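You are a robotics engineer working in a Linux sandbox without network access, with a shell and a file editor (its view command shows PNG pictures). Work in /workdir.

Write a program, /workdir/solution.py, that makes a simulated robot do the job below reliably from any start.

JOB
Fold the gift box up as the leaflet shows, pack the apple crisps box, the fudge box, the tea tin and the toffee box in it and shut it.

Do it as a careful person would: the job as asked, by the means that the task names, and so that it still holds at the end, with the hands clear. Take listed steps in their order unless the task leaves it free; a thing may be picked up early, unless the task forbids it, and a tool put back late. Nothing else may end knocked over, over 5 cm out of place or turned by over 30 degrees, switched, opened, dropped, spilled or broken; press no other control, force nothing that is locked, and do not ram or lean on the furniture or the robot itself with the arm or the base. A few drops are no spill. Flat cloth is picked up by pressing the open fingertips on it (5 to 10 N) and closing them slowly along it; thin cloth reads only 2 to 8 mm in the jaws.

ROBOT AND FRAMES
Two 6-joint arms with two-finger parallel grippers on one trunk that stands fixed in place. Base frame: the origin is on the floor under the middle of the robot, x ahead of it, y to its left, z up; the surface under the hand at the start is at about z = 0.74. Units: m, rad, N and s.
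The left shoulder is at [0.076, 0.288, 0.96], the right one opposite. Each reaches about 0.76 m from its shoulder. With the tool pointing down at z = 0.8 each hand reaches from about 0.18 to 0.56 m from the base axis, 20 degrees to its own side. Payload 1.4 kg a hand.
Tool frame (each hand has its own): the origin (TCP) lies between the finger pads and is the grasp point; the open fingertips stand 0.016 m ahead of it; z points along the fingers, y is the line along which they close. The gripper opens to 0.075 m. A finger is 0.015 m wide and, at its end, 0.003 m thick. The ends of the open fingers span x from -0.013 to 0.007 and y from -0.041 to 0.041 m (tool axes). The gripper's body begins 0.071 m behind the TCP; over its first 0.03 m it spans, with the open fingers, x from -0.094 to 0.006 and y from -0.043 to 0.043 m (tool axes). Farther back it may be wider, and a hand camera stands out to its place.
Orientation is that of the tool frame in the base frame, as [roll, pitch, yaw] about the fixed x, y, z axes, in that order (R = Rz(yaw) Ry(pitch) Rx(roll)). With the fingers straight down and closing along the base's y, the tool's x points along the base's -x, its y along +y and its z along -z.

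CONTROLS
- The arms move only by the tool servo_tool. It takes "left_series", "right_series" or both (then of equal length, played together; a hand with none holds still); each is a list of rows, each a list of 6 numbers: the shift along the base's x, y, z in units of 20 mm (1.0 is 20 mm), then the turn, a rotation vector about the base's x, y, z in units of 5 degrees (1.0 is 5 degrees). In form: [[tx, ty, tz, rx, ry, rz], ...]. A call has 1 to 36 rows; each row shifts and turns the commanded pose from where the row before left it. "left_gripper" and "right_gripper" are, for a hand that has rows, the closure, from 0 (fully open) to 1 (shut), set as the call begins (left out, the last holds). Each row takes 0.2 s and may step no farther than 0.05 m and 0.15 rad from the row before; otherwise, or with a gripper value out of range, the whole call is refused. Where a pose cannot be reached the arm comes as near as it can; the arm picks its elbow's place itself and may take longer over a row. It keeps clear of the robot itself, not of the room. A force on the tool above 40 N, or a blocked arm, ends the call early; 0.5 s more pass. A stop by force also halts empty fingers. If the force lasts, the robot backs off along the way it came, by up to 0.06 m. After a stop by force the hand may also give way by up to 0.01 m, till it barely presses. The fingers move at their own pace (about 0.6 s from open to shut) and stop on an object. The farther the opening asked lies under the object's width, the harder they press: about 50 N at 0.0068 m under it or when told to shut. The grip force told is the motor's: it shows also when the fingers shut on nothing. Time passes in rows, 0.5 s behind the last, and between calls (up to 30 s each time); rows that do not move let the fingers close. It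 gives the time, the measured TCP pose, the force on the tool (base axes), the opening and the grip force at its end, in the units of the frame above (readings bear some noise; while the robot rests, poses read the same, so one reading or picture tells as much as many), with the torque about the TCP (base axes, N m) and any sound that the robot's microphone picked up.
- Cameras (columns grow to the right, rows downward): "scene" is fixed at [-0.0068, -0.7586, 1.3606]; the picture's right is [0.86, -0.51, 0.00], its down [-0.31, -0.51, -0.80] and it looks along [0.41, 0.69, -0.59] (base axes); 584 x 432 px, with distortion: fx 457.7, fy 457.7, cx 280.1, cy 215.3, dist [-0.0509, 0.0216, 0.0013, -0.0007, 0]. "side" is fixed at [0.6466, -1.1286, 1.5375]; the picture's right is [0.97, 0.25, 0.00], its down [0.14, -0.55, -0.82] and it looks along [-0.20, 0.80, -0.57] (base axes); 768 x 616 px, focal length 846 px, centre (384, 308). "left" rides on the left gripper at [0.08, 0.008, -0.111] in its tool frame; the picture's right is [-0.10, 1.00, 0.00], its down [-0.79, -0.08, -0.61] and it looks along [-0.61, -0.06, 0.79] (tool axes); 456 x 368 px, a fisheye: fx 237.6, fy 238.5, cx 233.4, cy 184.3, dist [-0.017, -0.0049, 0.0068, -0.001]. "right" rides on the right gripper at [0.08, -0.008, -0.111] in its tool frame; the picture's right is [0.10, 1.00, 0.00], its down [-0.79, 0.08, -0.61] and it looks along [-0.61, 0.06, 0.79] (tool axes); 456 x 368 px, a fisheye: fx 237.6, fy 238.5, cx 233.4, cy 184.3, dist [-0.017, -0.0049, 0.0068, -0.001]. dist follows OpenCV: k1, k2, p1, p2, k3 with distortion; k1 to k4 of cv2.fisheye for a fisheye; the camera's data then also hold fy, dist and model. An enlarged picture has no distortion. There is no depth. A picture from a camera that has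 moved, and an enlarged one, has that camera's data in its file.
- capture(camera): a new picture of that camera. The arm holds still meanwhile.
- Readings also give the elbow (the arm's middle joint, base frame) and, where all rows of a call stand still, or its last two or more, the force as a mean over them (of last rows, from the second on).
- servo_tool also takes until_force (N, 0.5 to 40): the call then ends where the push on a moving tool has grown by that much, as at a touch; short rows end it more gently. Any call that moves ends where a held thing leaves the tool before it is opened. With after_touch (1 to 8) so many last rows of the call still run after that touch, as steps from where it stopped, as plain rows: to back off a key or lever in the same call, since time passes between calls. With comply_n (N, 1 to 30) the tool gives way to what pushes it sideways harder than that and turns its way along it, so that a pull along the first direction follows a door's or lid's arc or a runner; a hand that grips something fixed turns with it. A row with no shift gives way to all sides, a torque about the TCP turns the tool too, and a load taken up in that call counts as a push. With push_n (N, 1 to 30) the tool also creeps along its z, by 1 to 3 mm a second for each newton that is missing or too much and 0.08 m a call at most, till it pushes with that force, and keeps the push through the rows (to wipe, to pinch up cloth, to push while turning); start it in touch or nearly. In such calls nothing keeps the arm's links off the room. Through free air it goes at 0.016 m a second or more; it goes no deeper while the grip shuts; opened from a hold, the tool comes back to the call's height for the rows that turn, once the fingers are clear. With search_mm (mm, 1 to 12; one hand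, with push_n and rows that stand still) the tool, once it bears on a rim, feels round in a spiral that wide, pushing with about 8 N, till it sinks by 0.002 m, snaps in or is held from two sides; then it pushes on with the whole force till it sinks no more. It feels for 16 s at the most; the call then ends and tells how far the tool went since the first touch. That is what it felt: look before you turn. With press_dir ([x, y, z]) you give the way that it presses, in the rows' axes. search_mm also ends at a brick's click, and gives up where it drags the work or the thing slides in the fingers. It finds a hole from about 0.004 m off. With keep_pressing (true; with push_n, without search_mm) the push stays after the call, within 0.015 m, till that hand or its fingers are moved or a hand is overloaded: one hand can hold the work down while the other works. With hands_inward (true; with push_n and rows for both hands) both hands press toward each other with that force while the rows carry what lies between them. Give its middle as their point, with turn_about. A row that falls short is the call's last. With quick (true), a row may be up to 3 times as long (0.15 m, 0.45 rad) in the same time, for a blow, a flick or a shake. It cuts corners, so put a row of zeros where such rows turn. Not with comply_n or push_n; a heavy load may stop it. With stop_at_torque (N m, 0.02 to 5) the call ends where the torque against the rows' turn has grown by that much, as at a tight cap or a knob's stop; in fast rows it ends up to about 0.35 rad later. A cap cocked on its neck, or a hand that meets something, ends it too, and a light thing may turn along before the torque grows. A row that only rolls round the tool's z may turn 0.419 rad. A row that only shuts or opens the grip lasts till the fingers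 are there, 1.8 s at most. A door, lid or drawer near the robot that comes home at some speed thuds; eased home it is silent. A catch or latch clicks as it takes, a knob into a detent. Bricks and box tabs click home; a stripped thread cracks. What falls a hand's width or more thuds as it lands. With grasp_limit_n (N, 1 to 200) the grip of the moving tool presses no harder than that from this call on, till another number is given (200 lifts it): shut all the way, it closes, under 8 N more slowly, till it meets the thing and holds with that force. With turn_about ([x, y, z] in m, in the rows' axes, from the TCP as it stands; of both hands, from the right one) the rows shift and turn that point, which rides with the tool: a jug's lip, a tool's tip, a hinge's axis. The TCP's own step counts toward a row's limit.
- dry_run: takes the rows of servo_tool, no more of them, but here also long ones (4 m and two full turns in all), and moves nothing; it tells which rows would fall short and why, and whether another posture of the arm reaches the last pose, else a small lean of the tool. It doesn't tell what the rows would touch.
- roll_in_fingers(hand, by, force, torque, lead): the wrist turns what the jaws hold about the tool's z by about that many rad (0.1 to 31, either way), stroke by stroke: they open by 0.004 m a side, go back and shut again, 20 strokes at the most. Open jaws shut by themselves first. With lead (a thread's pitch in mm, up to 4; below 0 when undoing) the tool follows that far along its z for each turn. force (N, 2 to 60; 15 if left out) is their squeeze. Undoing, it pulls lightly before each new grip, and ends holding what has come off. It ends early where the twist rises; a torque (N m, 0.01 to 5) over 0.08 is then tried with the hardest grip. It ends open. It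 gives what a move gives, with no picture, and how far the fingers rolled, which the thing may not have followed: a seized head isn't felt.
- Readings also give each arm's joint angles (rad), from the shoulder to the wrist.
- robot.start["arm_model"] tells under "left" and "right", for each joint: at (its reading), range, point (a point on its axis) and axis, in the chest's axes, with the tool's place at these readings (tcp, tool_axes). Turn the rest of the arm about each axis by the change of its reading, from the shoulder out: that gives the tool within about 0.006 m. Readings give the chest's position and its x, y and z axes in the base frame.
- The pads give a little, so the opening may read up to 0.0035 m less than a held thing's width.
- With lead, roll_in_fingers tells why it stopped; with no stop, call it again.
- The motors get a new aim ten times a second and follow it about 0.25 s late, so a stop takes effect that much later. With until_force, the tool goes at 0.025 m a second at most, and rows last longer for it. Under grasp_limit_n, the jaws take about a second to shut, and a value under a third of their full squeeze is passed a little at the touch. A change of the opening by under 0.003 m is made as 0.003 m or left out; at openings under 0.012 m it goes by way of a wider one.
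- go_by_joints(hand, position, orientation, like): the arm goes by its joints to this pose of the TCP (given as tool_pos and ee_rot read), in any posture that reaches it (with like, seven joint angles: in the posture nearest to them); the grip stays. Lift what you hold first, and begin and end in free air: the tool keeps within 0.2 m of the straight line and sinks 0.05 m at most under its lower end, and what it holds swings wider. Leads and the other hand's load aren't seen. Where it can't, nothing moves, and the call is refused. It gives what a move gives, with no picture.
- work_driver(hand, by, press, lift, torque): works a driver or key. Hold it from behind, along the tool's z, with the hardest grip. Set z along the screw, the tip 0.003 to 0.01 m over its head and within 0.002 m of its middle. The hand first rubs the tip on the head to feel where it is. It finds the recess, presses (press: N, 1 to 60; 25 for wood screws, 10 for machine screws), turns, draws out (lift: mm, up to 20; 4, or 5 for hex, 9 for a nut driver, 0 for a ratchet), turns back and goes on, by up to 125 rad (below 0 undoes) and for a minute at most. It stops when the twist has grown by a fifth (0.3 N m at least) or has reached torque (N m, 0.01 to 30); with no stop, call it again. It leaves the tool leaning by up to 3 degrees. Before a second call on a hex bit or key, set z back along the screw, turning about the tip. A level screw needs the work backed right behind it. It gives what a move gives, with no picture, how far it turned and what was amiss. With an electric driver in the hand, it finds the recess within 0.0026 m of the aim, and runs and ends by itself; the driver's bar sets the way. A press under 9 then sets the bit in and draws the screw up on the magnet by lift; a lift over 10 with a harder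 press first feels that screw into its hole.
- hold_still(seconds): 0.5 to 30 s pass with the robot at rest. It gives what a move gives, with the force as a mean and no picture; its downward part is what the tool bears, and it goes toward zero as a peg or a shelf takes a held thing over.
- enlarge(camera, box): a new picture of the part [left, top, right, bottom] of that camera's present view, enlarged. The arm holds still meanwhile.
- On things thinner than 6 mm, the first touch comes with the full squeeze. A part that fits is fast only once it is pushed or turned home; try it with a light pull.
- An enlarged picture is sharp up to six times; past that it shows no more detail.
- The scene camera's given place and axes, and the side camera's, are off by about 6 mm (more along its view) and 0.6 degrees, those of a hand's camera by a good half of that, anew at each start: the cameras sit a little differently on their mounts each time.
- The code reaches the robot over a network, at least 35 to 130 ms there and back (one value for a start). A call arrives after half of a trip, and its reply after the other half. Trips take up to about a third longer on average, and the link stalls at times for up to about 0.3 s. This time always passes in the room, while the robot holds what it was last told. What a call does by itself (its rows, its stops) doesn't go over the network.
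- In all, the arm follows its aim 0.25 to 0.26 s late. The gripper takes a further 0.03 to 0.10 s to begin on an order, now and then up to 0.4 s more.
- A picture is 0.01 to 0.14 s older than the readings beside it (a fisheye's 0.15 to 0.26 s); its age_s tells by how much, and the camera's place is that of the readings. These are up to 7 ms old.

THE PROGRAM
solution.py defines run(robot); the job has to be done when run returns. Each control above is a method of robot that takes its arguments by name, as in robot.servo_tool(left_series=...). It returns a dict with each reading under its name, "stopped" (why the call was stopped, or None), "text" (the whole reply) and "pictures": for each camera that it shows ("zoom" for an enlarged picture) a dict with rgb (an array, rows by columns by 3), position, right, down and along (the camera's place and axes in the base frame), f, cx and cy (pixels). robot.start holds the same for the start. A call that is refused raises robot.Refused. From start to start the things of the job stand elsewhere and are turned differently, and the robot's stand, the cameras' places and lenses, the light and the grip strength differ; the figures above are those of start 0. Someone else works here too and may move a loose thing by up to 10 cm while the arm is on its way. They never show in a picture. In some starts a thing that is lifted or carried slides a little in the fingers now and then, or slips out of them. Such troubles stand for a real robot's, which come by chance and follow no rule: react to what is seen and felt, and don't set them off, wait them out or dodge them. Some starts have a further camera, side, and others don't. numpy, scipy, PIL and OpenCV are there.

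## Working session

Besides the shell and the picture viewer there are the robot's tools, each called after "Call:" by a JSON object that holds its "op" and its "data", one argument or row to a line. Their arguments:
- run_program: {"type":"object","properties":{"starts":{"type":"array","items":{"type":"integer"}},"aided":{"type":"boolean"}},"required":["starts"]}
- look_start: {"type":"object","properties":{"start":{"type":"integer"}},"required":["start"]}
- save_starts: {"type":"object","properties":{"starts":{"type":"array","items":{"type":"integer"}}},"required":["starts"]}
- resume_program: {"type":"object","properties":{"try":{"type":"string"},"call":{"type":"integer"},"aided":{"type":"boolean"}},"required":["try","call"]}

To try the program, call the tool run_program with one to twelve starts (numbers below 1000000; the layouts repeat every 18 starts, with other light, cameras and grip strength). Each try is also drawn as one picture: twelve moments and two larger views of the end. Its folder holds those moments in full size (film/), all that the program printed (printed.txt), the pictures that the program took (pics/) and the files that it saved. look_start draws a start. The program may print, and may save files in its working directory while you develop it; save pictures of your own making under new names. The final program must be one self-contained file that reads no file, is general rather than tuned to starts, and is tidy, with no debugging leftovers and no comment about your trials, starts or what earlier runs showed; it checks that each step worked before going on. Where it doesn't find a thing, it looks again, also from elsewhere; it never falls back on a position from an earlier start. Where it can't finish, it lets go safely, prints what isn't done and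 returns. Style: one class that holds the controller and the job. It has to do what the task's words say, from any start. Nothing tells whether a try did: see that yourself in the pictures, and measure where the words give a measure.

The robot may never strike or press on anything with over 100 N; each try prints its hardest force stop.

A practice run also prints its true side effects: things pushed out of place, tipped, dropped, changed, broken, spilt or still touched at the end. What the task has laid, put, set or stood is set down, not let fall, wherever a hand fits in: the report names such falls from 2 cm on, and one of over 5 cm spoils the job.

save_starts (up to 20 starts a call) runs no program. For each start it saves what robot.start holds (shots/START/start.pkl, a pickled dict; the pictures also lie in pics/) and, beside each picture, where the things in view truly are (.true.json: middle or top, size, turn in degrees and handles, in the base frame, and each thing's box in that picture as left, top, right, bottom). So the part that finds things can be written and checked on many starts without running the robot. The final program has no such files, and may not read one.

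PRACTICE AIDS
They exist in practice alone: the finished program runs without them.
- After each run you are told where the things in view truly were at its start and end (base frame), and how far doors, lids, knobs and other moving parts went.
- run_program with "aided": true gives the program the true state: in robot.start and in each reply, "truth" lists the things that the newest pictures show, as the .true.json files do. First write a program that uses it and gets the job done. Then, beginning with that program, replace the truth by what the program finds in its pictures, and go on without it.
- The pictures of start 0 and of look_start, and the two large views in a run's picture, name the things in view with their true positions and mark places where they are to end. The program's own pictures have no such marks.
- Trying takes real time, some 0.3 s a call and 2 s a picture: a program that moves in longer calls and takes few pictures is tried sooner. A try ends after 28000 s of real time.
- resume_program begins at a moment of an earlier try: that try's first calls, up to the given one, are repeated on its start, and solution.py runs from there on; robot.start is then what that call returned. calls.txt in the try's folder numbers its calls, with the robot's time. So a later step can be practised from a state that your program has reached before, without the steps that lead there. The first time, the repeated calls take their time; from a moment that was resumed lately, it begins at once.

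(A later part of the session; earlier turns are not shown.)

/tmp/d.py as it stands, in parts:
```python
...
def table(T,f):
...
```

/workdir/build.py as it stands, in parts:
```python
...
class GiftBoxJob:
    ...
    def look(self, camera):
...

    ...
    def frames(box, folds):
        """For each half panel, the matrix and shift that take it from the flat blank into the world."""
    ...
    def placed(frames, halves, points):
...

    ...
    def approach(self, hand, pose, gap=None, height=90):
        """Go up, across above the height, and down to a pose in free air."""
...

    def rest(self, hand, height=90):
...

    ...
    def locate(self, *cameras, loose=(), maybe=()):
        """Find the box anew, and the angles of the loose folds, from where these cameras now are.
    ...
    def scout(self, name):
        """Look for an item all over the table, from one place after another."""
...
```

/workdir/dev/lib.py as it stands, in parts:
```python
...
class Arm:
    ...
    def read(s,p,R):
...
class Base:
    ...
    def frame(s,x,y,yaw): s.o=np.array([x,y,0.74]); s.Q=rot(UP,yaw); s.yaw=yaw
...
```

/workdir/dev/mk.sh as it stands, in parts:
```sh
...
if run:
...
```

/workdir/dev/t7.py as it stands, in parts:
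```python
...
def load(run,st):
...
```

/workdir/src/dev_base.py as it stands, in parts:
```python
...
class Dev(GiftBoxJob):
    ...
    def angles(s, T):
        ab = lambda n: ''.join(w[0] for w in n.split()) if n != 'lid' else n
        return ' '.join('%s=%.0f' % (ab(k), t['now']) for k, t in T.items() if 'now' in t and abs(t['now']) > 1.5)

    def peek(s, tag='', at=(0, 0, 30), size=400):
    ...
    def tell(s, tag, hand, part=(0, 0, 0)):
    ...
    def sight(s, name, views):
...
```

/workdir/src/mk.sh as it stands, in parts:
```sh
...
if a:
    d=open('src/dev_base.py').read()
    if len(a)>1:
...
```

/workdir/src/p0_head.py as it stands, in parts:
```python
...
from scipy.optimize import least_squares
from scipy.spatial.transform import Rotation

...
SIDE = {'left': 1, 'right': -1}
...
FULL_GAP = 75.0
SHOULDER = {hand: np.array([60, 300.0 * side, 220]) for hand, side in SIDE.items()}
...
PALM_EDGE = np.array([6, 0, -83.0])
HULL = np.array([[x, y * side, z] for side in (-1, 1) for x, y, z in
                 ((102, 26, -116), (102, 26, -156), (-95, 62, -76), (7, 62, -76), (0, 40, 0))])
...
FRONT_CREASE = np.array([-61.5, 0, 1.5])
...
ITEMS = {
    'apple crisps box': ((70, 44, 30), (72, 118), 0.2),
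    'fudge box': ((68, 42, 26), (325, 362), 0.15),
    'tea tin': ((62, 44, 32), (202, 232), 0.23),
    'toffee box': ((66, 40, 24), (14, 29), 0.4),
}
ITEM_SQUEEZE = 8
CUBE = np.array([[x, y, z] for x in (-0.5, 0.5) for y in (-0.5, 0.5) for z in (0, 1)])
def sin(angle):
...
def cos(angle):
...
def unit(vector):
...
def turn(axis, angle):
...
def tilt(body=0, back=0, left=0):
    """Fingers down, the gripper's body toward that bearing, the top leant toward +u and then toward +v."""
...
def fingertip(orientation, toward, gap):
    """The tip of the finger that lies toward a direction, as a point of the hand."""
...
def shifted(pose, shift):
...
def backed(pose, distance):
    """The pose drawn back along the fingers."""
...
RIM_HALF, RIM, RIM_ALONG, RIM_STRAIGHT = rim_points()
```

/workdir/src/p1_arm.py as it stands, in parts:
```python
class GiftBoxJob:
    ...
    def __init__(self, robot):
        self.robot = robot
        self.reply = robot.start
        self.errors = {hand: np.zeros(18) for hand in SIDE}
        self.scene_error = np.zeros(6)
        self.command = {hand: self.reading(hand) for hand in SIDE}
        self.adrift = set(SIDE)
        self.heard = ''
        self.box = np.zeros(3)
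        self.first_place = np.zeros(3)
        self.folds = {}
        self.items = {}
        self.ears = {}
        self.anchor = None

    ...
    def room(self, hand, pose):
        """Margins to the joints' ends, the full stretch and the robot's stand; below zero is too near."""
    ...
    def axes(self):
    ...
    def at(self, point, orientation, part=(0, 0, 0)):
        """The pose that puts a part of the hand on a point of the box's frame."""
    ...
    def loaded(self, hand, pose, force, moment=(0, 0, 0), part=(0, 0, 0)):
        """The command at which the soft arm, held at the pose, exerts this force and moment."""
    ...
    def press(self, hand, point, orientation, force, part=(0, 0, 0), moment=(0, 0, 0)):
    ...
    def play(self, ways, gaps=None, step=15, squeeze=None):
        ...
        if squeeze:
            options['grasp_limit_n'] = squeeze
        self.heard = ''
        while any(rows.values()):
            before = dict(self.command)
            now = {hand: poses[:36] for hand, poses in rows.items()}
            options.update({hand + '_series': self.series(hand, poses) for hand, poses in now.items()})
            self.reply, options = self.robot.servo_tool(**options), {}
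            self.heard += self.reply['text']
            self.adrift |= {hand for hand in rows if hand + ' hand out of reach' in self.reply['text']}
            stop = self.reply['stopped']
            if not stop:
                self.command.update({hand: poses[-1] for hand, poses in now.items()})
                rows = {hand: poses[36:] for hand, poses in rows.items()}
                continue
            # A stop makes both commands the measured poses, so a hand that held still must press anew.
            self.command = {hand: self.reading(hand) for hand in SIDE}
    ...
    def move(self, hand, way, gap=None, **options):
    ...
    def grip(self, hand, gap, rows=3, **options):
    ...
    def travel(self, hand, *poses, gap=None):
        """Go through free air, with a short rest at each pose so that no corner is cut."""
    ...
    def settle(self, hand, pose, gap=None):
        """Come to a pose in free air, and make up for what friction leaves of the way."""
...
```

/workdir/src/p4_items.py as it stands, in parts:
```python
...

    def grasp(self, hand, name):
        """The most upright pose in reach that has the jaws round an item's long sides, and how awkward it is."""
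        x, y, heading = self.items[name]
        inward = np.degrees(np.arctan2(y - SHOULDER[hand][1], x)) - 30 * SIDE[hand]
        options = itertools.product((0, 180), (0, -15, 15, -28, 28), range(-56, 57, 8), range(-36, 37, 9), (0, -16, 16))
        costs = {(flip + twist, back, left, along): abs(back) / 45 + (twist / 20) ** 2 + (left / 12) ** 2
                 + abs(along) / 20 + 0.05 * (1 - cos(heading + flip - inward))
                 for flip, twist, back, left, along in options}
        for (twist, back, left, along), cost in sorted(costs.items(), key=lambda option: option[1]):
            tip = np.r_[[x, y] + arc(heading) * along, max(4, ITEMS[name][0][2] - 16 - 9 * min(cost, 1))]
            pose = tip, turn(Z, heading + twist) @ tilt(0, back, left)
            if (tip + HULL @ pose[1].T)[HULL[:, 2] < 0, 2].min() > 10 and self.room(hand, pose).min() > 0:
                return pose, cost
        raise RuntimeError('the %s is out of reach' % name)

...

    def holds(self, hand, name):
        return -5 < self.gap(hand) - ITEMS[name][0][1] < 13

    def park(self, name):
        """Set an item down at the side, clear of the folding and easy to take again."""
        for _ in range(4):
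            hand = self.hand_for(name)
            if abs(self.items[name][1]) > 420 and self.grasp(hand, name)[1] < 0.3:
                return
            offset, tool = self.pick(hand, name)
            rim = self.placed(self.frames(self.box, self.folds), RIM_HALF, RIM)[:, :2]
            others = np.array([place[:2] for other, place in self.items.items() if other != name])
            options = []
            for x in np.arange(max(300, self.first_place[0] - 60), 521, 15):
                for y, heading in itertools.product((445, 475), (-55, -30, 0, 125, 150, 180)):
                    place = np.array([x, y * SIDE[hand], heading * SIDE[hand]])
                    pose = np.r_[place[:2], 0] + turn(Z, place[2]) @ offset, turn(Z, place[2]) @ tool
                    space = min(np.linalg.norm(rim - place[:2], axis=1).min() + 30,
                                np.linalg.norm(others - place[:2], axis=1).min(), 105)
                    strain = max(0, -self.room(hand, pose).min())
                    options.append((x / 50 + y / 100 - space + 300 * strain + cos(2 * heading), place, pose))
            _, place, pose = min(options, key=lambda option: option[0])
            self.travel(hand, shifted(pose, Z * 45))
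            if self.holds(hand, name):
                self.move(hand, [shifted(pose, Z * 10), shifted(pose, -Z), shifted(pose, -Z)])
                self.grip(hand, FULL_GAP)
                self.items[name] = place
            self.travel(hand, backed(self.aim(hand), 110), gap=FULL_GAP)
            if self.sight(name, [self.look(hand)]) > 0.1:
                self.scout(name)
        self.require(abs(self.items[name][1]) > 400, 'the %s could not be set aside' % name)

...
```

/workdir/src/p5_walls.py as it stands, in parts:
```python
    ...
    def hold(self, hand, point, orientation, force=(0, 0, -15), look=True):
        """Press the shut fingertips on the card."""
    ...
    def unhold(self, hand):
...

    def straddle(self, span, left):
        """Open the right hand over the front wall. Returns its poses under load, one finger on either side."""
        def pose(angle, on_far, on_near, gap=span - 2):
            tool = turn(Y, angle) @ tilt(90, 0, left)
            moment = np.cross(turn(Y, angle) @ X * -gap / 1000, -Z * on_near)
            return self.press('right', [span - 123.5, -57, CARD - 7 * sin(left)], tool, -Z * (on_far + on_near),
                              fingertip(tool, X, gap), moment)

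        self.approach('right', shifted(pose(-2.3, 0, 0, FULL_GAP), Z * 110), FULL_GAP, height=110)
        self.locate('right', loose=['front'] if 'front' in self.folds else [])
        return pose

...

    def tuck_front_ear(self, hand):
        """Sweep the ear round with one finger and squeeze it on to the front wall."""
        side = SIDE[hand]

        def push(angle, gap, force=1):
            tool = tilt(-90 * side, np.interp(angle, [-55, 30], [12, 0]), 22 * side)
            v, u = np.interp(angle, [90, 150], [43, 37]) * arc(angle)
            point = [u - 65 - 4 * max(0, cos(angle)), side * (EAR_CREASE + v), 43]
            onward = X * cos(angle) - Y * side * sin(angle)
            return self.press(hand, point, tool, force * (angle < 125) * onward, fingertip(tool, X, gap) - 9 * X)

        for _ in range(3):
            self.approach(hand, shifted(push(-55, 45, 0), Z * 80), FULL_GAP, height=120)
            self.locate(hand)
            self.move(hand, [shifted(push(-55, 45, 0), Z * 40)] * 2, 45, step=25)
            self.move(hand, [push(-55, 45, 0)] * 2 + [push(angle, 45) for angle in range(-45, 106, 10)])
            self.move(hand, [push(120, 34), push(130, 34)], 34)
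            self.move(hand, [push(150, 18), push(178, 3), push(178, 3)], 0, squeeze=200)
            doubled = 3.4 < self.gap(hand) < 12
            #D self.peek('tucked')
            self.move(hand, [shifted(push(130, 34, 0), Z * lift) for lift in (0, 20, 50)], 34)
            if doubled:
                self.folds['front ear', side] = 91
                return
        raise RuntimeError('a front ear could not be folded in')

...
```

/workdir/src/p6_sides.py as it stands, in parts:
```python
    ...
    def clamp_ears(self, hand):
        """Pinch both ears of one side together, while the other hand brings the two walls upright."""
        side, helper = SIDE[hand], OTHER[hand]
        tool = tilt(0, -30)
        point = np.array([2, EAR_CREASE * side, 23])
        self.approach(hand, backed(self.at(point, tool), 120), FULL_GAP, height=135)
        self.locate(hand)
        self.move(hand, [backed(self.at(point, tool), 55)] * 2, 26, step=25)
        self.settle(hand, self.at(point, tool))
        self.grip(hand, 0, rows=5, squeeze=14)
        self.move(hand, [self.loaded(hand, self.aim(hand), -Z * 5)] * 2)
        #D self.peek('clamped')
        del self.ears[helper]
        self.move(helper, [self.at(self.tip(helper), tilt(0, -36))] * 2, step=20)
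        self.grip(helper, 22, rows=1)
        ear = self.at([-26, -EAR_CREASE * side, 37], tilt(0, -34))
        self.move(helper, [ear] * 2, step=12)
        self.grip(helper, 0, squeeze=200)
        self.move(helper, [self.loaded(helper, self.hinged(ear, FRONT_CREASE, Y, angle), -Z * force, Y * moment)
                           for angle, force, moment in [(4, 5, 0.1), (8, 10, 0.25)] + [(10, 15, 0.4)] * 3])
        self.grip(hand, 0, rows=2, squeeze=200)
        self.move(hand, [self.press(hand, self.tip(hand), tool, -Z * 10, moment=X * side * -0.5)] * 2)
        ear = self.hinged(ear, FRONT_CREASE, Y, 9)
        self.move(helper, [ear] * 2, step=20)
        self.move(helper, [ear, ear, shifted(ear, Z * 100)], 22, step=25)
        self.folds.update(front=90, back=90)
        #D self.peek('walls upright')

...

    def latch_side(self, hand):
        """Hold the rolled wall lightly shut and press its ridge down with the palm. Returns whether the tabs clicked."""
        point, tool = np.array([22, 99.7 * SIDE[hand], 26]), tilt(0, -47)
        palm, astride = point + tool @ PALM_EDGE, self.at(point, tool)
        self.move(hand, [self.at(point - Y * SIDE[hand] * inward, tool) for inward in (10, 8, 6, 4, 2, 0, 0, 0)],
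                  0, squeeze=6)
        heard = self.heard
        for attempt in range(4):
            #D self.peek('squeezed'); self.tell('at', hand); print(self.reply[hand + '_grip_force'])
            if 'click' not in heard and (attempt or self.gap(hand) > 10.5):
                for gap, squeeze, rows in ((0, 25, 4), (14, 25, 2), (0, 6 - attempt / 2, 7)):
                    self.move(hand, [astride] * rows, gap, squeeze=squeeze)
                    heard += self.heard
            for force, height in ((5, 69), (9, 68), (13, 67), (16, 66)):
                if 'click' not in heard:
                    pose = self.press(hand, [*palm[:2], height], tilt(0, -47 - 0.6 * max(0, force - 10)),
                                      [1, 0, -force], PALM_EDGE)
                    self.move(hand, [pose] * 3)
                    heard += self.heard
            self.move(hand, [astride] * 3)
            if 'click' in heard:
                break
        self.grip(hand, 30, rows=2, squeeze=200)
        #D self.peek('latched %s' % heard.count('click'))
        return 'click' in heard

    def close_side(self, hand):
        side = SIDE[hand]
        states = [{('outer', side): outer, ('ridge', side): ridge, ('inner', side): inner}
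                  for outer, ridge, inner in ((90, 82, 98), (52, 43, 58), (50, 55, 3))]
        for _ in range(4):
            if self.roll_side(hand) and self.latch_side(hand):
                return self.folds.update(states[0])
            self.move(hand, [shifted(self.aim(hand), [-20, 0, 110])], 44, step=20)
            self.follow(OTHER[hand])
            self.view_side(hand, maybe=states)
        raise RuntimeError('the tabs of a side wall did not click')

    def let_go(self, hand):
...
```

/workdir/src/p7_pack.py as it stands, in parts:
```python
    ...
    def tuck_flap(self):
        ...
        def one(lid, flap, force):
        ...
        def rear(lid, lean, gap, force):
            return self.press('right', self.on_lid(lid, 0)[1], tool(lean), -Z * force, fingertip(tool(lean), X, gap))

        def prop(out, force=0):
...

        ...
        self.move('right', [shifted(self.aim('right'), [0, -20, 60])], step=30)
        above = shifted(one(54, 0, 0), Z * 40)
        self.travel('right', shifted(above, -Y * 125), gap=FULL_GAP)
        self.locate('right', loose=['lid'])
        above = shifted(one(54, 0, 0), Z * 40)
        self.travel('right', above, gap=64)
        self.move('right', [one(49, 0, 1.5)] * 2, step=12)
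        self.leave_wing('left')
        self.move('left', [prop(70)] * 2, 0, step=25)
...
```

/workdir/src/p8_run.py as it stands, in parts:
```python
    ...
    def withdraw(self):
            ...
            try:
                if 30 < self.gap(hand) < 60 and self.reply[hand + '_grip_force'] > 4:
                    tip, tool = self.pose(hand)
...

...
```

```bash
cd /workdir; mkdir -p bak; cp -r src bak/src092; python3 - <<'E'
import re
def sub(f,a,b,n=1):
    s=open(f).read(); assert s.count(a)>=1,(f,a); s=s.replace(a,b) if n==0 else s.replace(a,b,n); open(f,'w').write(s)
def cut(f,start,end,new):
    s=open(f).read(); i=s.index(start); k=s.index(end,i) if end else len(s); open(f,'w').write(s[:i]+new+s[k:])
sub('src/p0_head.py','ITEM_SQUEEZE = 8','ITEM_SQUEEZE = 5')
sub('src/p0_head.py','from scipy.spatial.transform','from scipy.spatial.distance import cdist\nfrom scipy.spatial.transform')
sub('src/p1_arm.py',"self.heard = ''\n        self.box","self.clicks = 0\n        self.box") if False else None
sub('src/p0_head.py',"self.heard = ''","self.clicks = 0") if "self.heard" in open('src/p0_head.py').read() else sub('src/p1_arm.py',"        self.heard = ''\n        self.box","        self.clicks = 0\n        self.box")
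sub('src/p1_arm.py',"        self.heard = ''\n","")
sub('src/p1_arm.py',"self.heard += self.reply['text']","self.clicks += self.reply['text'].count('click')")

cut('src/p4_items.py','    def grasp(','    def holds(','''    def fits(self, hand, pose):
        """Whether the arm reaches a pose and the hand's body stays clear of the table there."""
        return (pose[0] + HULL @ pose[1].T)[HULL[:, 2] < 0, 2].min() > 10 and self.room(hand, pose).min() > 0

    def grasp(self, hand, name):
        """The most upright pose that has the jaws round an item's long sides, or None where none is in reach."""
        x, y, heading = self.items[name]
        inward = np.degrees(np.arctan2(y - SHOULDER[hand][1], x)) - 30 * SIDE[hand]
        options = itertools.product((0, 180), (0, -15, 15), range(-48, 49, 8), (0, -8, 8))
        costs = {(flip + twist, back, left): abs(back) / 45 + (twist / 20) ** 2 + (left / 12) ** 2
                 + 0.05 * (1 - cos(heading + flip - inward)) for flip, twist, back, left in options}
        for (twist, back, left), cost in sorted(costs.items(), key=lambda option: option[1]):
            tip = np.array([x, y, max(6, ITEMS[name][0][2] - 16 - 9 * min(cost, 1))])
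            pose = tip, turn(Z, heading + twist) @ tilt(0, back, left)
            if cost < 1.6 and self.fits(hand, pose):
                return pose
        return None

    def touch(self, hand, name):
        """The most upright pose in reach that has the fingertips on an item's top."""
        place = self.items[name][:2]
        away = unit(place - SHOULDER[hand][:2])
        for nearer, lean in itertools.product((0, 8, 14), range(20, 59, 2)):
            pose = (np.r_[place - away * nearer, ITEMS[name][0][2]],
                    turn(Z, np.degrees(np.arctan2(away[1], away[0]))) @ tilt(-90 * SIDE[hand], -lean))
            if self.fits(hand, pose):
                return pose
        raise RuntimeError('the %s is out of reach' % name)

    def space(self, name, places):
        """How clear of the blank and of the other items this item would be at these places."""
        rim = self.placed(self.frames(self.box, self.folds), RIM_HALF, RIM)[:, :2]
        others = [place[:2] for other, place in self.items.items() if other != name]
        return min(cdist(places, rim).min() + 30, cdist(places, others).min(), 105)

    def drag(self, hand, name):
        """Draw an item that lies too far off toward the robot, with the fingertips on its top."""
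        pose, place = self.touch(hand, name), self.items[name][:2]
        home = unit((SHOULDER[hand] - pose[0]) * [1, 1, 0])
        paths = [np.outer(np.linspace(0, 110, 12), turn(Z, angle) @ home) for angle in (0, 15, -15, 30, -30, 45, -45)]
        path = max(paths, key=lambda path: self.space(name, place + path[2:, :2])
                   - max(0, abs(place[1] + path[-1, 1]) - 480))
        self.move(hand, [shifted(pose, Z * 15)] * 3, 0, squeeze=200)
        self.move(hand, [self.loaded(hand, shifted(pose, shift), self.axes().T @ (unit(path[-1]) - Z * 3))
                         for shift in (path[0], path[0], *path, path[-1])], step=10)
        self.move(hand, [shifted(pose, path[-1] + Z * lift) for lift in (0, 40)])
        self.items[name] = self.items[name] + path[-1]

    def pick(self, hand, name):
        """Close in on an item by sight, grip it and lift it. Returns the hand's pose in the item's frame."""
        near = False
        for _ in range(16):
            expected = self.items[name]
            pose = self.grasp(hand, name) or self.touch(hand, name)
            self.approach(hand, backed(pose, 45 if near else 120), FULL_GAP, height=45)
            misfit = self.sight(name, [self.look(hand)])
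            if not near and misfit > 0.14:
                self.scout(name)
            if not (near and misfit < 0.08 and np.linalg.norm((self.items[name] - expected)[:2]) < 15):
                near = misfit < 0.1
                continue
            near, pose = False, self.grasp(hand, name)
            if not pose:
                self.drag(hand, name)
                continue
            self.move(hand, [backed(pose, 35)] * 2)
            self.settle(hand, pose)
            while self.gap(hand) - self.grip(hand, 0, rows=7, squeeze=ITEM_SQUEEZE) > 3:
                pass
            if self.holds(hand, name) and self.sight(name, [self.look(hand)]) < 0.14:
                tip, tool = self.pose(hand)
                heading = turn(Z, self.items[name][2])
                offset = heading.T @ (tip - np.r_[self.items[name][:2], 0])
                if abs(offset[0]) < 16 and offset[2] < pose[0][2] + 10:
                    self.travel(hand, backed(pose, -45 / pose[1][2, 2]))
                    return offset * [1, 0, 1], heading.T @ tool
            self.grip(hand, FULL_GAP)
            self.move(hand, [backed(pose, 60)])
        raise RuntimeError('the %s could not be picked up' % name)

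''')
sub('src/p4_items.py',"""            if abs(self.items[name][1]) > 420 and self.grasp(hand, name)[1] < 0.3:
                return
""","""            pose = self.grasp(hand, name)
            if abs(self.items[name][1]) > 420 and pose and pose[1][2, 2] < -cos(10):
                return
""")
sub('src/p4_items.py',"""            rim = self.placed(self.frames(self.box, self.folds), RIM_HALF, RIM)[:, :2]
            others = np.array([place[:2] for other, place in self.items.items() if other != name])
            options""","            options")
sub('src/p4_items.py',"""                    space = min(np.linalg.norm(rim - place[:2], axis=1).min() + 30,
                                np.linalg.norm(others - place[:2], axis=1).min(), 105)
                    strain = max(0, -self.room(hand, pose).min())
""","""                    space, strain = self.space(name, [place[:2]]), max(0, -self.room(hand, pose).min())
""")
sub('src/p8_run.py',"'_grip_force'] > 4","'_grip_force'] > 2")

cut('src/p5_walls.py','    def straddle(','    def tuck_front_ear(','''    def at_front(self, angle, radius, inward=0, onward=0, down=0, v=-62):
        """The right hand's near pad at a point that swings with the front wall, and the force that it exerts."""
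        along, across = Z * sin(angle) - X * cos(angle), Z * cos(angle) + X * sin(angle)
        tool = tilt(105, np.interp(angle, [0, 50], [-10, -22]), -25)
        return self.press('right', [FRONT_CREASE[0], v, 0] + radius * along, tool,
                          onward * across - inward * along - Z * down, fingertip(tool, -X, 40) + 5 * X)

    def lift_front(self):
        """Lift the flat front wall by the friction of a pad on its edge, so far that it stays off the table."""
        def push(*values, **more):
            return self.at_front(*values, **more, v=-45)

        self.move('right', [shifted(push(0, 73), Z * 12)] * 2, 40, step=25)
        self.move('right', [push(2, 73)] + [push(0, 73, down=6)] * 2 + [push(0, 63, down=3)] * 2
                  + [push(0, 62, force, down=3.5) for force in (3, 6, 9, 9)])
        #D self.peek('front edge'); self.tell('at', 'right')
        self.move('right', [push(angle, 62, 8, 1.5 + angle / 50) for angle in range(0, 73, 4)], step=6)
        #D self.peek('front up'); self.tell('at', 'right')
        self.move('right', [push(68, 62), push(55, 85)], step=12)
        self.folds['front'] = 36

    def overfold(self):
        """Get a finger under the front wall and lay it right over, so that it will stand upright."""
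        low = self.folds['front'] - 22
        self.move('right', [shifted(self.at_front(low, 72), Z * lift) for lift in (25, 0, 0)], 40, step=20)
        self.move('right', [self.at_front(angle, np.interp(angle - low, [0, 55], [60, 48]), 0,
                                          np.interp(angle, [20, 120, 136, 168], [1, 4.5, 5, 9]))
                            for angle in np.arange(low, 169, 7)]
                  + [self.at_front(176, 48, 0, force) for force in (12, 15, 15, 15)], step=12)
        #D self.peek('overfolded'); self.tell('at', 'right')
        self.move('right', [self.at_front(angle, 48, 0, max(0, angle - 95) / 7) for angle in range(170, 69, -10)]
                  + [shifted(self.at_front(65, 50), Z * 45)], step=20)
        self.folds.update({'front': 85, ('front ear', 1): -38, ('front ear', -1): -38})

    def front_wall(self):
        """While the left hand holds the floor down, the right one lifts the front wall and creases it."""
        self.hold('left', [16, 2, 4], tilt(-55, 9, 35), (-5, 0, -22), look=False)
        for _ in range(7):
            self.approach('right', shifted(self.at_front(0, 72), Z * 125), FULL_GAP, height=110)
            self.locate('right', loose=['front'] if 'front' in self.folds else [],
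                        maybe=[{'front': angle, ('front ear', 1): 0, ('front ear', -1): 0} for angle in (0, 30, 60)])
            if self.folds.get('front', 0) > 80:
                self.rest('right')
                return self.unhold('left')
            if self.folds.get('front', 0) > 22:
                self.overfold()
            else:
                self.lift_front()
        raise RuntimeError('the front wall could not be raised')

''')

sub('src/p6_sides.py',"moment=X * side * -0.5","moment=X * side * 0.5")
cut('src/p6_sides.py','    def latch_side(','    def close_side(','''    def latch_side(self, hand):
        """Squeeze the rolled wall shut and press its ridge down with the palm. Returns whether the tabs clicked."""
        side, clicks = SIDE[hand], self.clicks
        point = np.array([22, 99.7 * side, 26])
        palm = point + tilt(0, -47) @ PALM_EDGE

        def astride(lean=0, inward=0):
            return self.at(point - Y * side * inward, tilt(0, -47, lean * side))

        def pressing(force):
            return self.press(hand, [*palm[:2], max(67, 70 - force / 4)], tilt(0, -47 - min(force / 5, 3)),
                              [1, 0, -force], PALM_EDGE)

        self.move(hand, [astride(12 - 1.2 * inward, inward) for inward in (10, 8, 6, 4, 2, 0, 0)], 0, squeeze=7)
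        for _ in range(3):
            # Leaning outward lifts the inner wall, so that its tabs do not catch on the floor.
            for _ in range(4):
                #D self.peek('squeezed'); self.tell('at', hand); print(self.reply[hand + '_grip_force'])
                self.move(hand, [astride(lean) for lean in (5, 12, 12, 5, 0, 0)], 0, squeeze=25)
                if self.gap(hand) < 10.5:
                    break
            if self.gap(hand) < 6 or self.clicks > clicks:
                break
            self.move(hand, [astride()] * 2, 14)
            self.move(hand, [astride()] * 4, 0, squeeze=9)
            #D self.peek('squeezed'); self.tell('at', hand); print(self.reply[hand + '_grip_force'])
            for force, gap in (6, None), (11, None), (16, None), (16, 13), (21, None), (26, None):
                if self.clicks == clicks:
                    self.move(hand, [pressing(force)] * 3, gap)
                    #D self.peek('pressed %d' % force); self.tell('at', hand, PALM_EDGE)
            self.move(hand, [astride()] * 3)
            if self.clicks > clicks:
                break
        self.grip(hand, 30, rows=2, squeeze=200)
        #D self.peek('latched %s' % (self.clicks - clicks))
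        return self.clicks > clicks

''')
sub('src/p7_pack.py',"""        above = shifted(one(54, 0, 0), Z * 40)
        self.travel('right', shifted(above, -Y * 125), gap=FULL_GAP)
        self.locate('right', loose=['lid'])
        above = shifted(one(54, 0, 0), Z * 40)
        self.travel('right', above, gap=64)
        self.move('right', [one(49, 0, 1.5)] * 2, step=12)
""","""        self.travel('right', shifted(one(54, 0, 0), Z * 40 - Y * 125), gap=FULL_GAP)
        self.locate('right', loose=['lid'])
        self.travel('right', shifted(one(36, 0, 0), Z * 15 - Y * 60), shifted(one(36, 0, 0), Z * 15), gap=64)
        self.move('right', [one(lid, 0, 0) for lid in (38, 42, 46)] + [one(49, 0, 1.5)] * 2, step=12)
        #D self.peek('lid held')
""")
sub('src/dev_base.py',"""' '.join('%s=%.0f' % (ab(k), t['now']) for k, t in T.items() if 'now' in t and abs(t['now']) > 1.5)""",
 """' '.join(sorted('%s=%.0f' % (ab(k), t['now']) for k, t in T.items() if 'now' in t and abs(t['now']) > 1.5))""")
E
grep -n "heard\|clicks" src/p0_head.py src/p1_arm.py; grep -n "def angles" -A4 src/dev_base.py; python3 - <<'E'
import pickle
L=pickle.load(open('/workdir/runs/092_start0/log.pkl','rb'))
for n,name,r in L:
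    if n==471: print([(t['name'],t.get('now')) for t in r['truth']])
E
```

```text
src/p1_arm.py:11:        self.clicks = 0
src/p1_arm.py:178:            self.clicks += self.reply['text'].count('click')
60:    def angles(s, T):
61-        ab = lambda n: ''.join(w[0] for w in n.split()) if n != 'lid' else n
62-        return ' '.join(sorted('%s=%.0f' % (ab(k), t['now']) for k, t in T.items() if 'now' in t and abs(t['now']) > 1.5))
63-
64-    def peek(s, tag='', at=(0, 0, 30), size=400):
[('gift box', None), ('apple crisps box', None), ('gift box inside', None), ('fudge box', None), ('tea tin', None), ('toffee box', None), ('gift box left outer wall', 90.3), ('gift box left inner wall', 108.5), ('gift box left back ear', 89.8), ('gift box right front ear', 91.1), ('gift box right outer wall', 41.0), ('gift box left wall top', 71.7), ('gift box right back ear', 91.2), ('gift box left front ear', 89.8), ('gift box right wall top', 36.1), ('gift box right inner wall', 0.6)]
```

```bash
cd /workdir; grep -E "pried|pinched|overfolded|front wall|tucked|stroke|wings|propped|flap|carried|shut" runs/092_start7/printed.txt | cut -c1-200; grep -h "overfolded" runs/092_start*/printed.txt | cut -c1-150;  python3 dev/kin.py 16,10,3,4,9 clear_table,front_wall 2>&1 | cut -c1-150 | head -60
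```

```text
  [208] stroke: lbe=87 bw=63 | err -8 -10 1.1 tilt 0 gaps 2.2 0.0
  [220] stroke: rbe=94 bw=92 | err -7 -2 3.1 tilt 0 gaps 26.2 2.2
  [237] pried: rbe=91 bw=44 lbe=87 | err -4 2 -0.9 tilt 0 gaps 26.2 0.0
  [252] pried: fw=2 rbe=91 bw=43 lbe=87 | err -0 1 -0.0 tilt 0 gaps 26.2 19.7
  [266] pried: fw=46 rbe=91 bw=43 lbe=87 | err -1 0 0.2 tilt 0 gaps 26.2 58.9
  [280] pried: fw=65 rbe=91 bw=43 lbe=87 | err -2 1 -0.5 tilt 0 gaps 26.2 55.4
  [297] pinched: fw=84 rbe=91 bw=42 lbe=87 | err 6 -1 -0.3 tilt 0 gaps 26.2 3.5
  [302] overfolded: rfe=-55 fw=155 bw=42 rbe=91 lbe=87 lfe=-55 | err 3 0 -0.3 tilt 0 gaps 0.0 29.4
  [305] front wall: bw=42 fw=84 lbe=87 rbe=91 lfe=-36 rfe=-36 | err 3 0 -0.3 tilt 0 gaps 0.0 28.4
  [316] tucked: rfe=172 fw=90 lbe=87 lfe=-36 bw=42 rbe=91 | err 4 -0 0.0 tilt 0 gaps 0.0 4.9
  [328] tucked: lfe=172 rfe=90 fw=90 rbe=91 bw=41 lbe=87 | err 2 -1 -0.8 tilt 0 gaps 4.9 0.0
  [340] stroke: lbe=94 lfe=90 rfe=71 bw=77 fw=79 rbe=91 | err -8 6 -2.9 tilt 0 gaps 2.2 0.0
  [353] stroke: rbe=89 row=2 rfe=71 lfe=90 bw=92 lbe=93 | err -13 8 1.1 tilt 2 gaps 26.2 2.2
  [706] wings: llw=93 rlw=95 lwt=80 rwt=82 rfe=90 lfe=90 liw=99 riw=97 low=90 row=90 | err -2 -4 0.1 tilt 0 gaps 2.2 2.2
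  [719] propped: lfe=90 llw=88 lwt=80 liw=99 low=90 tf=4 lbe=90 fw=90 rlw=88 lid=50 | err 8 -2 -0.1 tilt 0 gaps 0.0 64.0
  [726] flap: lfe=90 lwt=95 llw=107 low=90 liw=86 tf=33 rfe=90 rwt=82 rlw=89 fw=90 | err 8 -2 -0.1 tilt 0 gaps 0.0 37.8
  [730] carried: rfe=90 tf=44 fw=90 rwt=82 rlw=89 riw=97 lwt=95 row=90 lid=86 lfe=90 | err 16 -1 2.9 tilt 0 gaps 0.0 37.8
  [735] shut: tf=20 lwt=95 llw=88 lfe=90 low=90 liw=86 rlw=88 lid=68 rwt=82 rfe=90 | err 17 -1 2.9 tilt 0 gaps 0.0 59.7
  File "solution.py", line 1465, in shut_lid
    raise RuntimeError('the lid did not stay shut')
RuntimeError: the lid did not stay shut
  [306] overfolded: rfe=-72 fw=160 bw=42 rbe=91 lbe=90 lfe=-72 | err 2 1 -1.0 tilt 0 gaps 0.0 27.2
  [322] overfolded: rfe=-77 fw=161 bw=43 rbe=91 lbe=87 lfe=-77 | err 1 -1 -0.3 tilt 0 gaps 0.0 27.7
  [309] overfolded: rfe=-75 fw=161 bw=42 rbe=91 lbe=88 lfe=-75 | err 2 1 -1.1 tilt 0 gaps 0.0 27.6
  [384] overfolded: fw=145 rfe=-26 bw=41 rbe=91 lbe=88 lfe=-26 | err 5 -2 -2.1 tilt 0 gaps 0.0 28.0
  [293] overfolded: rfe=-76 fw=161 bw=42 rbe=92 lbe=89 lfe=-76 | err 2 -1 -0.6 tilt 0 gaps 0.0 27.5
  [305] overfolded: fw=124 bw=43 lbe=88 rbe=91 | err 7 -1 -0.1 tilt 0 gaps 0.0 28.3
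  [302] overfolded: rfe=-55 fw=155 bw=42 rbe=91 lbe=87 lfe=-55 | err 3 0 -0.3 tilt 0 gaps 0.0 29.4
  [287] overfolded: rfe=-75 fw=161 bw=42 rbe=93 lbe=88 lfe=-75 | err 2 1 0.4 tilt 0 gaps 0.0 27.6
  [324] overfolded: rfe=-75 fw=161 bw=42 rbe=89 lbe=90 lfe=-75 | err 3 1 -0.4 tilt 0 gaps 0.0 27.5
#### start 16 [248.  49.  21.]
== clear_table 45 t=92 [248.  49.  21.]
  arms (44, 'palm', 'fwide', 11) front_wall:1023 overfold:1037
== front_wall 125 t=283 [409. -10. -15.]
#### start 10 [ 450. -113.    1.]
== clear_table 45 t=104 [ 450. -113.    1.]
  leant 22 left front_wall:1022 hold:817 approach:649
  leant 21 left front_wall:1022 hold:822
  arms (44, 'palm', 'fwide', 11) front_wall:1023 overfold:1037
  leant 17 left front_wall:1024 unhold:826
== front_wall 133 t=306 [425. -10. -20.]
#### start 3 [ 404. -202.   30.]
  leant 15 left clear_table:804 park:777 pick:745 approach:649
== clear_table 44 t=96 [ 404. -202.   30.]
  leant 22 left front_wall:1022 hold:817 approach:649
  leant 21 left front_wall:1022 hold:822
  arms (44, 'palm', 'fwide', 11) front_wall:1023 overfold:1037
  leant 17 left front_wall:1024 unhold:826
== front_wall 132 t=299 [425. -10. -20.]
#### start 4 [426. -54.  34.]
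== clear_table 45 t=105 [426. -54.  34.]
  leant 22 left front_wall:1022 hold:817 approach:649
  leant 21 left front_wall:1022 hold:822
  arms (44, 'palm', 'fwide', 11) front_wall:1023 overfold:1037
  leant 17 left front_wall:1024 unhold:826
== front_wall 133 t=307 [425. -10. -20.]
#### start 9 [441. -57.  20.]
  leant 15 right clear_table:804 park:777 pick:745 approach:649
== clear_table 44 t=94 [441. -57.  20.]
  leant 22 left front_wall:1022 hold:817 approach:649
  leant 21 left front_wall:1022 hold:822
  arms (44, 'palm', 'fwide', 11) front_wall:1023 overfold:1037
  leant 17 left front_wall:1024 unhold:826
== front_wall 132 t=296 [425. -10. -20.]
```

```bash
cd /workdir; bash src/mk.sh "'front_wall' if robot.start['clock']>250 else 'clear_table'" 092_start16 245 092_start3 81; grep -n "==" runs/092_start16/printed.txt runs/092_start3/printed.txt | head
```

```text
runs/092_start16/printed.txt:8:== survey  call 81  t=125
runs/092_start16/printed.txt:25:== clear_table  call 159  t=264
runs/092_start16/printed.txt:37:== back_ears  call 215  t=388
runs/092_start16/printed.txt:43:== back_wall  call 245  t=442
runs/092_start16/printed.txt:71:== front_wall  call 388  t=693
runs/092_start3/printed.txt:8:== survey  call 81  t=124
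```

Call:
{"op": "resume_program", "data": {
  "try": "092_start16",
  "call": 245,
  "aided": true
}}

```text
start 16: the program ran to its end; ended at 577 s after 66 calls; force stops 0; side effects: gift box is still touched; picture: runs/093_start16/film.png
truly, at the start (base frame, m): gift box middle [0.248, 0.049, 0.741], turned -69.0 degrees; apple crisps box middle [0.44, 0.392, 0.755], turned 29.0 degrees; gift box inside top [0.252, 0.051, 0.743], turned -69.0 degrees; fudge box middle [0.281, 0.407, 0.753], turned 106.0 degrees; tea tin middle [0.544, -0.263, 0.756], turned 13.0 degrees; toffee box middle [0.259, -0.307, 0.752], turned -44.0 degrees; gift box left lid wing middle [0.379, 0.224, 0.741], turned to 0.0 degrees (shut 90.0, open 0.0); gift box left back ear middle [0.287, 0.201, 0.741], turned to 0.0 degrees (shut 90.0, open 0.0); gift box lid middle [0.42, 0.116, 0.741], turned to -0.0 degrees (shut 90.0, open 0.0); gift box back wall middle [0.335, 0.083, 0.741], turned to -0.0 degrees (shut 90.0, open 0.0); gift box left outer wall middle [0.199, 0.175, 0.741], turned to 0.0 degrees (shut 90.0, open 0.0); gift box left wall top middle [0.186, 0.207, 0.741], turned to 0.0 degrees (shut 90.0, open 0.0); gift box tuck flap middle [0.502, 0.148, 0.741], turned to -0.0 degrees (shut 90.0, open 0.0); gift box left inner wall middle [0.174, 0.239, 0.741], turned to 0.0 degrees (shut 90.0, open 0.0); gift box right lid wing middle [0.463, 0.009, 0.741], turned to 0.0 degrees (shut 90.0, open 0.0); gift box left front ear middle [0.116, 0.135, 0.741], turned to -0.0 degrees (shut 90.0, open 0.0)
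truly, at the end (base frame, m): gift box middle [0.406, -0.016, 0.741], turned -102.0 degrees; apple crisps box middle [0.364, 0.47, 0.755], turned -55.0 degrees; gift box inside top [0.41, -0.016, 0.743], turned -102.0 degrees; fudge box middle [0.467, 0.443, 0.753], turned -56.0 degrees; tea tin middle [0.405, -0.446, 0.756], turned 53.0 degrees; toffee box middle [0.302, -0.444, 0.752], turned 55.0 degrees; gift box back wall middle [0.489, -0.033, 0.764], turned to 44.2 degrees (shut 90.0, open 0.0); gift box front wall middle [0.316, 0.004, 0.742], turned to 0.4 degrees (shut 90.0, open 0.0); gift box left back ear middle [0.49, 0.07, 0.782], turned to 88.5 degrees (shut 90.0, open 0.0); gift box right front ear middle [0.29, -0.121, 0.742], turned to 0.1 degrees (shut 90.0, open 0.0); gift box left outer wall middle [0.434, 0.117, 0.742], turned to 0.1 degrees (shut 90.0, open 0.0); gift box right back ear middle [0.448, -0.126, 0.782], turned to 90.7 degrees (shut 90.0, open 0.0); gift box lid middle [0.553, -0.046, 0.827], turned to 0.0 degrees (shut 90.0, open 0.0); gift box right outer wall middle [0.378, -0.148, 0.742], turned to 0.1 degrees (shut 90.0, open 0.0); gift box left wall top middle [0.441, 0.151, 0.742], turned to 0.0 degrees (shut 90.0, open 0.0); gift box left front ear middle [0.343, 0.128, 0.742], turned to 0.0 degrees (shut 90.0, open 0.0)
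truly, parts that move: gift box left lid wing turns from 90 (shut) to 0 (open) degrees: 0 at the start, 0 to 0 on the way, 0 at the end; gift box left back ear turns from 90 (shut) to 0 (open) degrees: 0 at the start, 0 to 172 on the way, 88.5 at the end; gift box lid turns from 90 (shut) to 0 (open) degrees: -0 at the start, -0 to 0.1 on the way, 0 at the end; gift box back wall turns from 90 (shut) to 0 (open) degrees: -0 at the start, -0.2 to 92.1 on the way, 44.2 at the end; gift box left outer wall turns from 90 (shut) to 0 (open) degrees: 0 at the start, 0 to 0.1 on the way, 0.1 at the end; gift box left wall top turns from 90 (shut) to 0 (open) degrees: 0 at the start, 0 to 0 on the way, 0 at the end; gift box tuck flap turns from 90 (shut) to 0 (open) degrees: -0 at the start, -0 to -0 on the way, 0 at the end; gift box left inner wall turns from 90 (shut) to 0 (open) degrees: 0 at the start, 0 to 0 on the way, 0 at the end
e=91
  [262] front edge: bw=45 lbe=89 rbe=91 | err 1 2 0.7 tilt 0 gaps 0.0 40.0
    at r tip [-100.7  -42.8    8.7] F [-9.2 -2.5  7.7] gap 40.0
  [264] front up: bw=44 lbe=89 rbe=91 | err 1 2 0.7 tilt 0 gaps 0.0 39.5
    at r tip [-53.9 -58.9  58. ] F [-0.9 -0.6  0.3] gap 39.5
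  [268] fit r n 122 402 -14 -13.0 moved 1 -1 0.4 front=2(2) | err 0.0 3.2 0.3 bw=44 lbe=89 rbe=91
  [271] front edge: bw=44 lbe=89 rbe=91 | err 0 2 0.3 tilt 0 gaps 0.0 40.3
    at r tip [-101.   -43.     8.8] F [-8.  -0.   3.1] gap 40.3
  [273] front up: bw=44 lbe=89 rbe=91 | err 0 2 0.3 tilt 0 gaps 0.0 39.5
    at r tip [-54.3 -58.6  58.6] F [-0.1  0.3 -0.9] gap 39.5
  [277] fit r n 124 402 -15 -12.8 moved 0 -0 0.3 front=2(2) | err -0.4 3.7 0.0 bw=44 lbe=89 rbe=91
  [280] front edge: bw=44 lbe=89 rbe=91 | err 1 3 1.0 tilt 0 gaps 0.0 40.0
    at r tip [-101.4  -42.7    8.4] F [-8.  -2.4  6.8] gap 40.0
  [282] front up: bw=44 lbe=89 rbe=91 | err 1 3 1.0 tilt 0 gaps 0.0 39.5
    at r tip [-54.5 -58.4  59. ] F [-1.4 -2.8 -0.2] gap 39.5
  [286] fit r n 122 402 -14 -12.6 moved 0 0 0.1 front=2(2) | err -0.9 3.3 0.9 bw=44 lbe=89 rbe=91
  [289] front edge: bw=44 lbe=89 rbe=91 | err 0 2 0.9 tilt 0 gaps 0.0 40.0
    at r tip [-101.1  -44.     8.9] F [-6.7  0.   6.7] gap 40.0
  [291] front up: bw=44 lbe=88 rbe=91 | err 0 2 0.9 tilt 0 gaps 0.0 39.5
    at r tip [-54.3 -57.7  59.2] F [-0.1 -1.5  1.1] gap 39.5
  [295] fit r n 122 403 -14 -12.3 moved 0 -0 0.3 front=2(2) | err -0.3 2.7 0.6 bw=44 lbe=88 rbe=91
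  [298] front edge: bw=44 lbe=88 rbe=91 | err -0 3 0.6 tilt 0 gaps 0.0 40.3
    at r tip [-101.7  -42.     8.6] F [-7.6 -1.9  6.8] gap 40.3
  [300] front up: bw=44 lbe=88 rbe=91 | err -0 3 0.6 tilt 0 gaps 0.0 39.5
    at r tip [-55.  -58.4  58.4] F [-0.4  0.1 -0.1] gap 39.5
  [304] fit r n 119 403 -14 -12.3 moved -0 0 0.0 front=2(2) | err -0.1 2.2 0.6 bw=44 lbe=88 rbe=91
  [307] front edge: bw=44 lbe=88 rbe=91 | err -0 2 0.6 tilt 0 gaps 0.0 40.0
    at r tip [-101.2  -43.2    8.6] F [-8.5 -2.8  7.6] gap 40.0
  [309] front up: bw=44 lbe=88 rbe=91 | err -0 2 0.6 tilt 0 gaps 0.0 39.5
    at r tip [-54.  -57.4  59.1] F [-0.4 -2.5 -0.4] gap 39.5
Traceback (most recent call last):
  File "solution.py", line 1646, in go
    getattr(s, name)(*args)
    ~~~~~~~~~~~~~~~~^^^^^^^
  File "solution.py", line 1061, in front_wall
    raise RuntimeError('the front wall could not be raised')
RuntimeError: the front wall could not be raised

  [311] failed: bw=44 lbe=88 rbe=91 | err -0 2 0.6 tilt 0 gaps 0.0 39.5
```

Call:
{"op": "resume_program", "data": {
  "try": "092_start3",
  "call": 81,
  "aided": true
}}

```text
start 3: the program ran to its end; ended at 347 s after 130 calls; force stops 0; side effects: none; picture: runs/094_start3/film.png
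truly, at the start (base frame, m): gift box middle [0.404, -0.202, 0.741], turned -60.0 degrees; apple crisps box middle [0.638, 0.273, 0.755], turned -42.0 degrees; gift box inside top [0.408, -0.2, 0.743], turned -60.0 degrees; fudge box middle [0.512, 0.107, 0.753], turned 18.0 degrees; tea tin middle [0.645, -0.379, 0.756], turned 169.0 degrees; toffee box middle [0.626, -0.567, 0.752], turned 85.0 degrees; gift box right front ear middle [0.389, -0.358, 0.741], turned to -0.0 degrees (shut 90.0, open 0.0); gift box front wall middle [0.324, -0.249, 0.741], turned to 0.0 degrees (shut 90.0, open 0.0); gift box right wall top middle [0.49, -0.349, 0.741], turned to 0.0 degrees (shut 90.0, open 0.0); gift box right inner wall middle [0.507, -0.378, 0.741], turned to 0.0 degrees (shut 90.0, open 0.0); gift box right outer wall middle [0.472, -0.319, 0.741], turned to 0.0 degrees (shut 90.0, open 0.0)
truly, at the end (base frame, m): gift box middle [0.404, -0.202, 0.741], turned -60.0 degrees; apple crisps box middle [0.351, 0.433, 0.755], turned 126.0 degrees; gift box inside top [0.408, -0.2, 0.743], turned -60.0 degrees; fudge box middle [0.452, 0.465, 0.753], turned -57.0 degrees; tea tin middle [0.432, -0.477, 0.756], turned -129.0 degrees; toffee box middle [0.347, -0.474, 0.752], turned 57.0 degrees; gift box right front ear middle [0.389, -0.358, 0.741], turned to -0.0 degrees (shut 90.0, open 0.0); gift box front wall middle [0.324, -0.249, 0.741], turned to 0.0 degrees (shut 90.0, open 0.0); gift box right outer wall middle [0.472, -0.319, 0.741], turned to 0.0 degrees (shut 90.0, open 0.0); gift box right wall top middle [0.49, -0.349, 0.741], turned to 0.0 degrees (shut 90.0, open 0.0); gift box right inner wall middle [0.507, -0.378, 0.741], turned to 0.0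 degrees (shut 90.0, open 0.0); gift box left front ear middle [0.261, -0.138, 0.741], turned to -0.0 degrees (shut 90.0, open 0.0); gift box right back ear middle [0.548, -0.266, 0.741], turned to 0.0 degrees (shut 90.0, open 0.0); gift box back wall middle [0.485, -0.155, 0.741], turned to -0.0 degrees (shut 90.0, open 0.0); gift box left outer wall middle [0.336, -0.086, 0.741], turned to 0.0 degrees (shut 90.0, open 0.0); gift box left wall top middle [0.318, -0.056, 0.741], turned to 0.0 degrees (shut 90.0, open 0.0)
truly, parts that move: gift box right front ear turns from 90 (shut) to 0 (open) degrees: -0 at the start, -0 to -0 on the way, -0 at the end; gift box front wall turns from 90 (shut) to 0 (open) degrees: 0 at the start, 0 to 0 on the way, 0 at the end; gift box right wall top turns from 90 (shut) to 0 (open) degrees: 0 at the start, 0 to 0 on the way, 0 at the end; gift box right inner wall turns from 90 (shut) to 0 (open) degrees: 0 at the start, 0 to 0 on the way, 0 at the end; gift box right outer wall turns from 90 (shut) to 0 (open) degrees: 0 at the start, 0 to 0 on the way, 0 at the end; gift box left inner wall turns from 90 (shut) to 0 (open) degrees: 0 at the start, 0 to 0 on the way, 0 at the end; gift box left front ear turns from 90 (shut) to 0 (open) degrees: -0 at the start, -0 to -0 on the way, -0 at the end; gift box right back ear turns from 90 (shut) to 0 (open) degrees: 0 at the start, 0 to 0 on the way, 0 at the end
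e box misfit 0.015 [516. 110.  19.] true [0.512, 0.107, 0.753] 18.0 0 gaps 75.0 75.0
  [108] sight fudge box misfit 0.014 [515. 111.  18.] true [0.512, 0.107, 0.753] 18.0 0 gaps 75.0 75.0
  [115] sight fudge box misfit 0.022 [514. 110.  21.] true [0.512, 0.106, 0.753] 19.0 0 gaps 41.2 75.0
  [122] sight fudge box misfit 0.021 [454. 471. 123.] true [0.452, 0.465, 0.753] -57.0 0 gaps 75.0 75.0
  [126] sight toffee box misfit 0.013 [ 628. -569.   84.] true [0.626, -0.567, 0.752] 85.0 0 gaps 75.0 75.0
  [129] sight toffee box misfit 0.013 [ 716. -525.   84.] true [0.711, -0.524, 0.752] 85.0 0 gaps 75.0 75.0
  [132] sight toffee box misfit 0.012 [ 719. -522.   84.] true [0.711, -0.524, 0.752] 85.0 0 gaps 75.0 75.0
  [138] sight toffee box misfit 0.014 [ 620. -492.   85.] true [0.617, -0.493, 0.752] 85.0 0 gaps 75.0 75.0
  [141] sight toffee box misfit 0.013 [ 620. -492.   85.] true [0.617, -0.493, 0.752] 85.0 0 gaps 75.0 75.0
  [149] sight toffee box misfit 0.015 [ 625. -497.   99.] true [0.623, -0.496, 0.752] 100.0 1 gaps 75.0 41.8
  !! call 150 servo_tool stopped in row 3 (right hand): the held thing left the tool; the commanded pose is now the measured one []
  [155] sight toffee box misfit 0.014 [ 609. -492.  102.] true [0.61, -0.492, 0.752] 101.0 0 gaps 75.0 74.4
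  [158] sight toffee box misfit 0.012 [ 614. -492.  101.] true [0.61, -0.492, 0.752] 101.0 0 gaps 75.0 74.4
  [161] sight toffee box misfit 0.010 [ 612. -494.  100.] true [0.61, -0.492, 0.752] 101.0 0 gaps 75.0 74.4
  [167] sight toffee box misfit 0.009 [ 625. -494.   99.] true [0.623, -0.491, 0.752] 100.0 0 gaps 75.0 39.7
  [172] sight toffee box misfit 0.014 [ 625. -493.  100.] true [0.623, -0.491, 0.752] 100.0 0 gaps 75.0 74.7
  [175] sight toffee box misfit 0.010 [ 625. -493.   99.] true [0.623, -0.491, 0.752] 100.0 0 gaps 75.0 74.7
  [183] sight toffee box misfit 0.011 [ 628. -494.   99.] true [0.625, -0.492, 0.752] 99.0 1 gaps 75.0 41.8
  [190] sight toffee box misfit 0.012 [ 348. -473.   57.] true [0.347, -0.474, 0.752] 57.0 0 gaps 75.0 75.0
  [193] sight tea tin misfit 0.034 [ 654. -385.  167.] true [0.649, -0.384, 0.756] 168.0 0 gaps 75.0 75.0
  [196] sight tea tin misfit 0.029 [ 655. -383.  168.] true [0.649, -0.384, 0.756] 168.0 0 gaps 75.0 75.0
  [203] sight tea tin misfit 0.066 [ 655. -382.   -7.] true [0.649, -0.383, 0.756] 168.0 0 gaps 75.0 43.7
  [210] sight tea tin misfit 0.042 [ 433. -476.   52.] true [0.432, -0.477, 0.756] -129.0 0 gaps 75.0 74.7
== clear_table  call 211  t=347
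```

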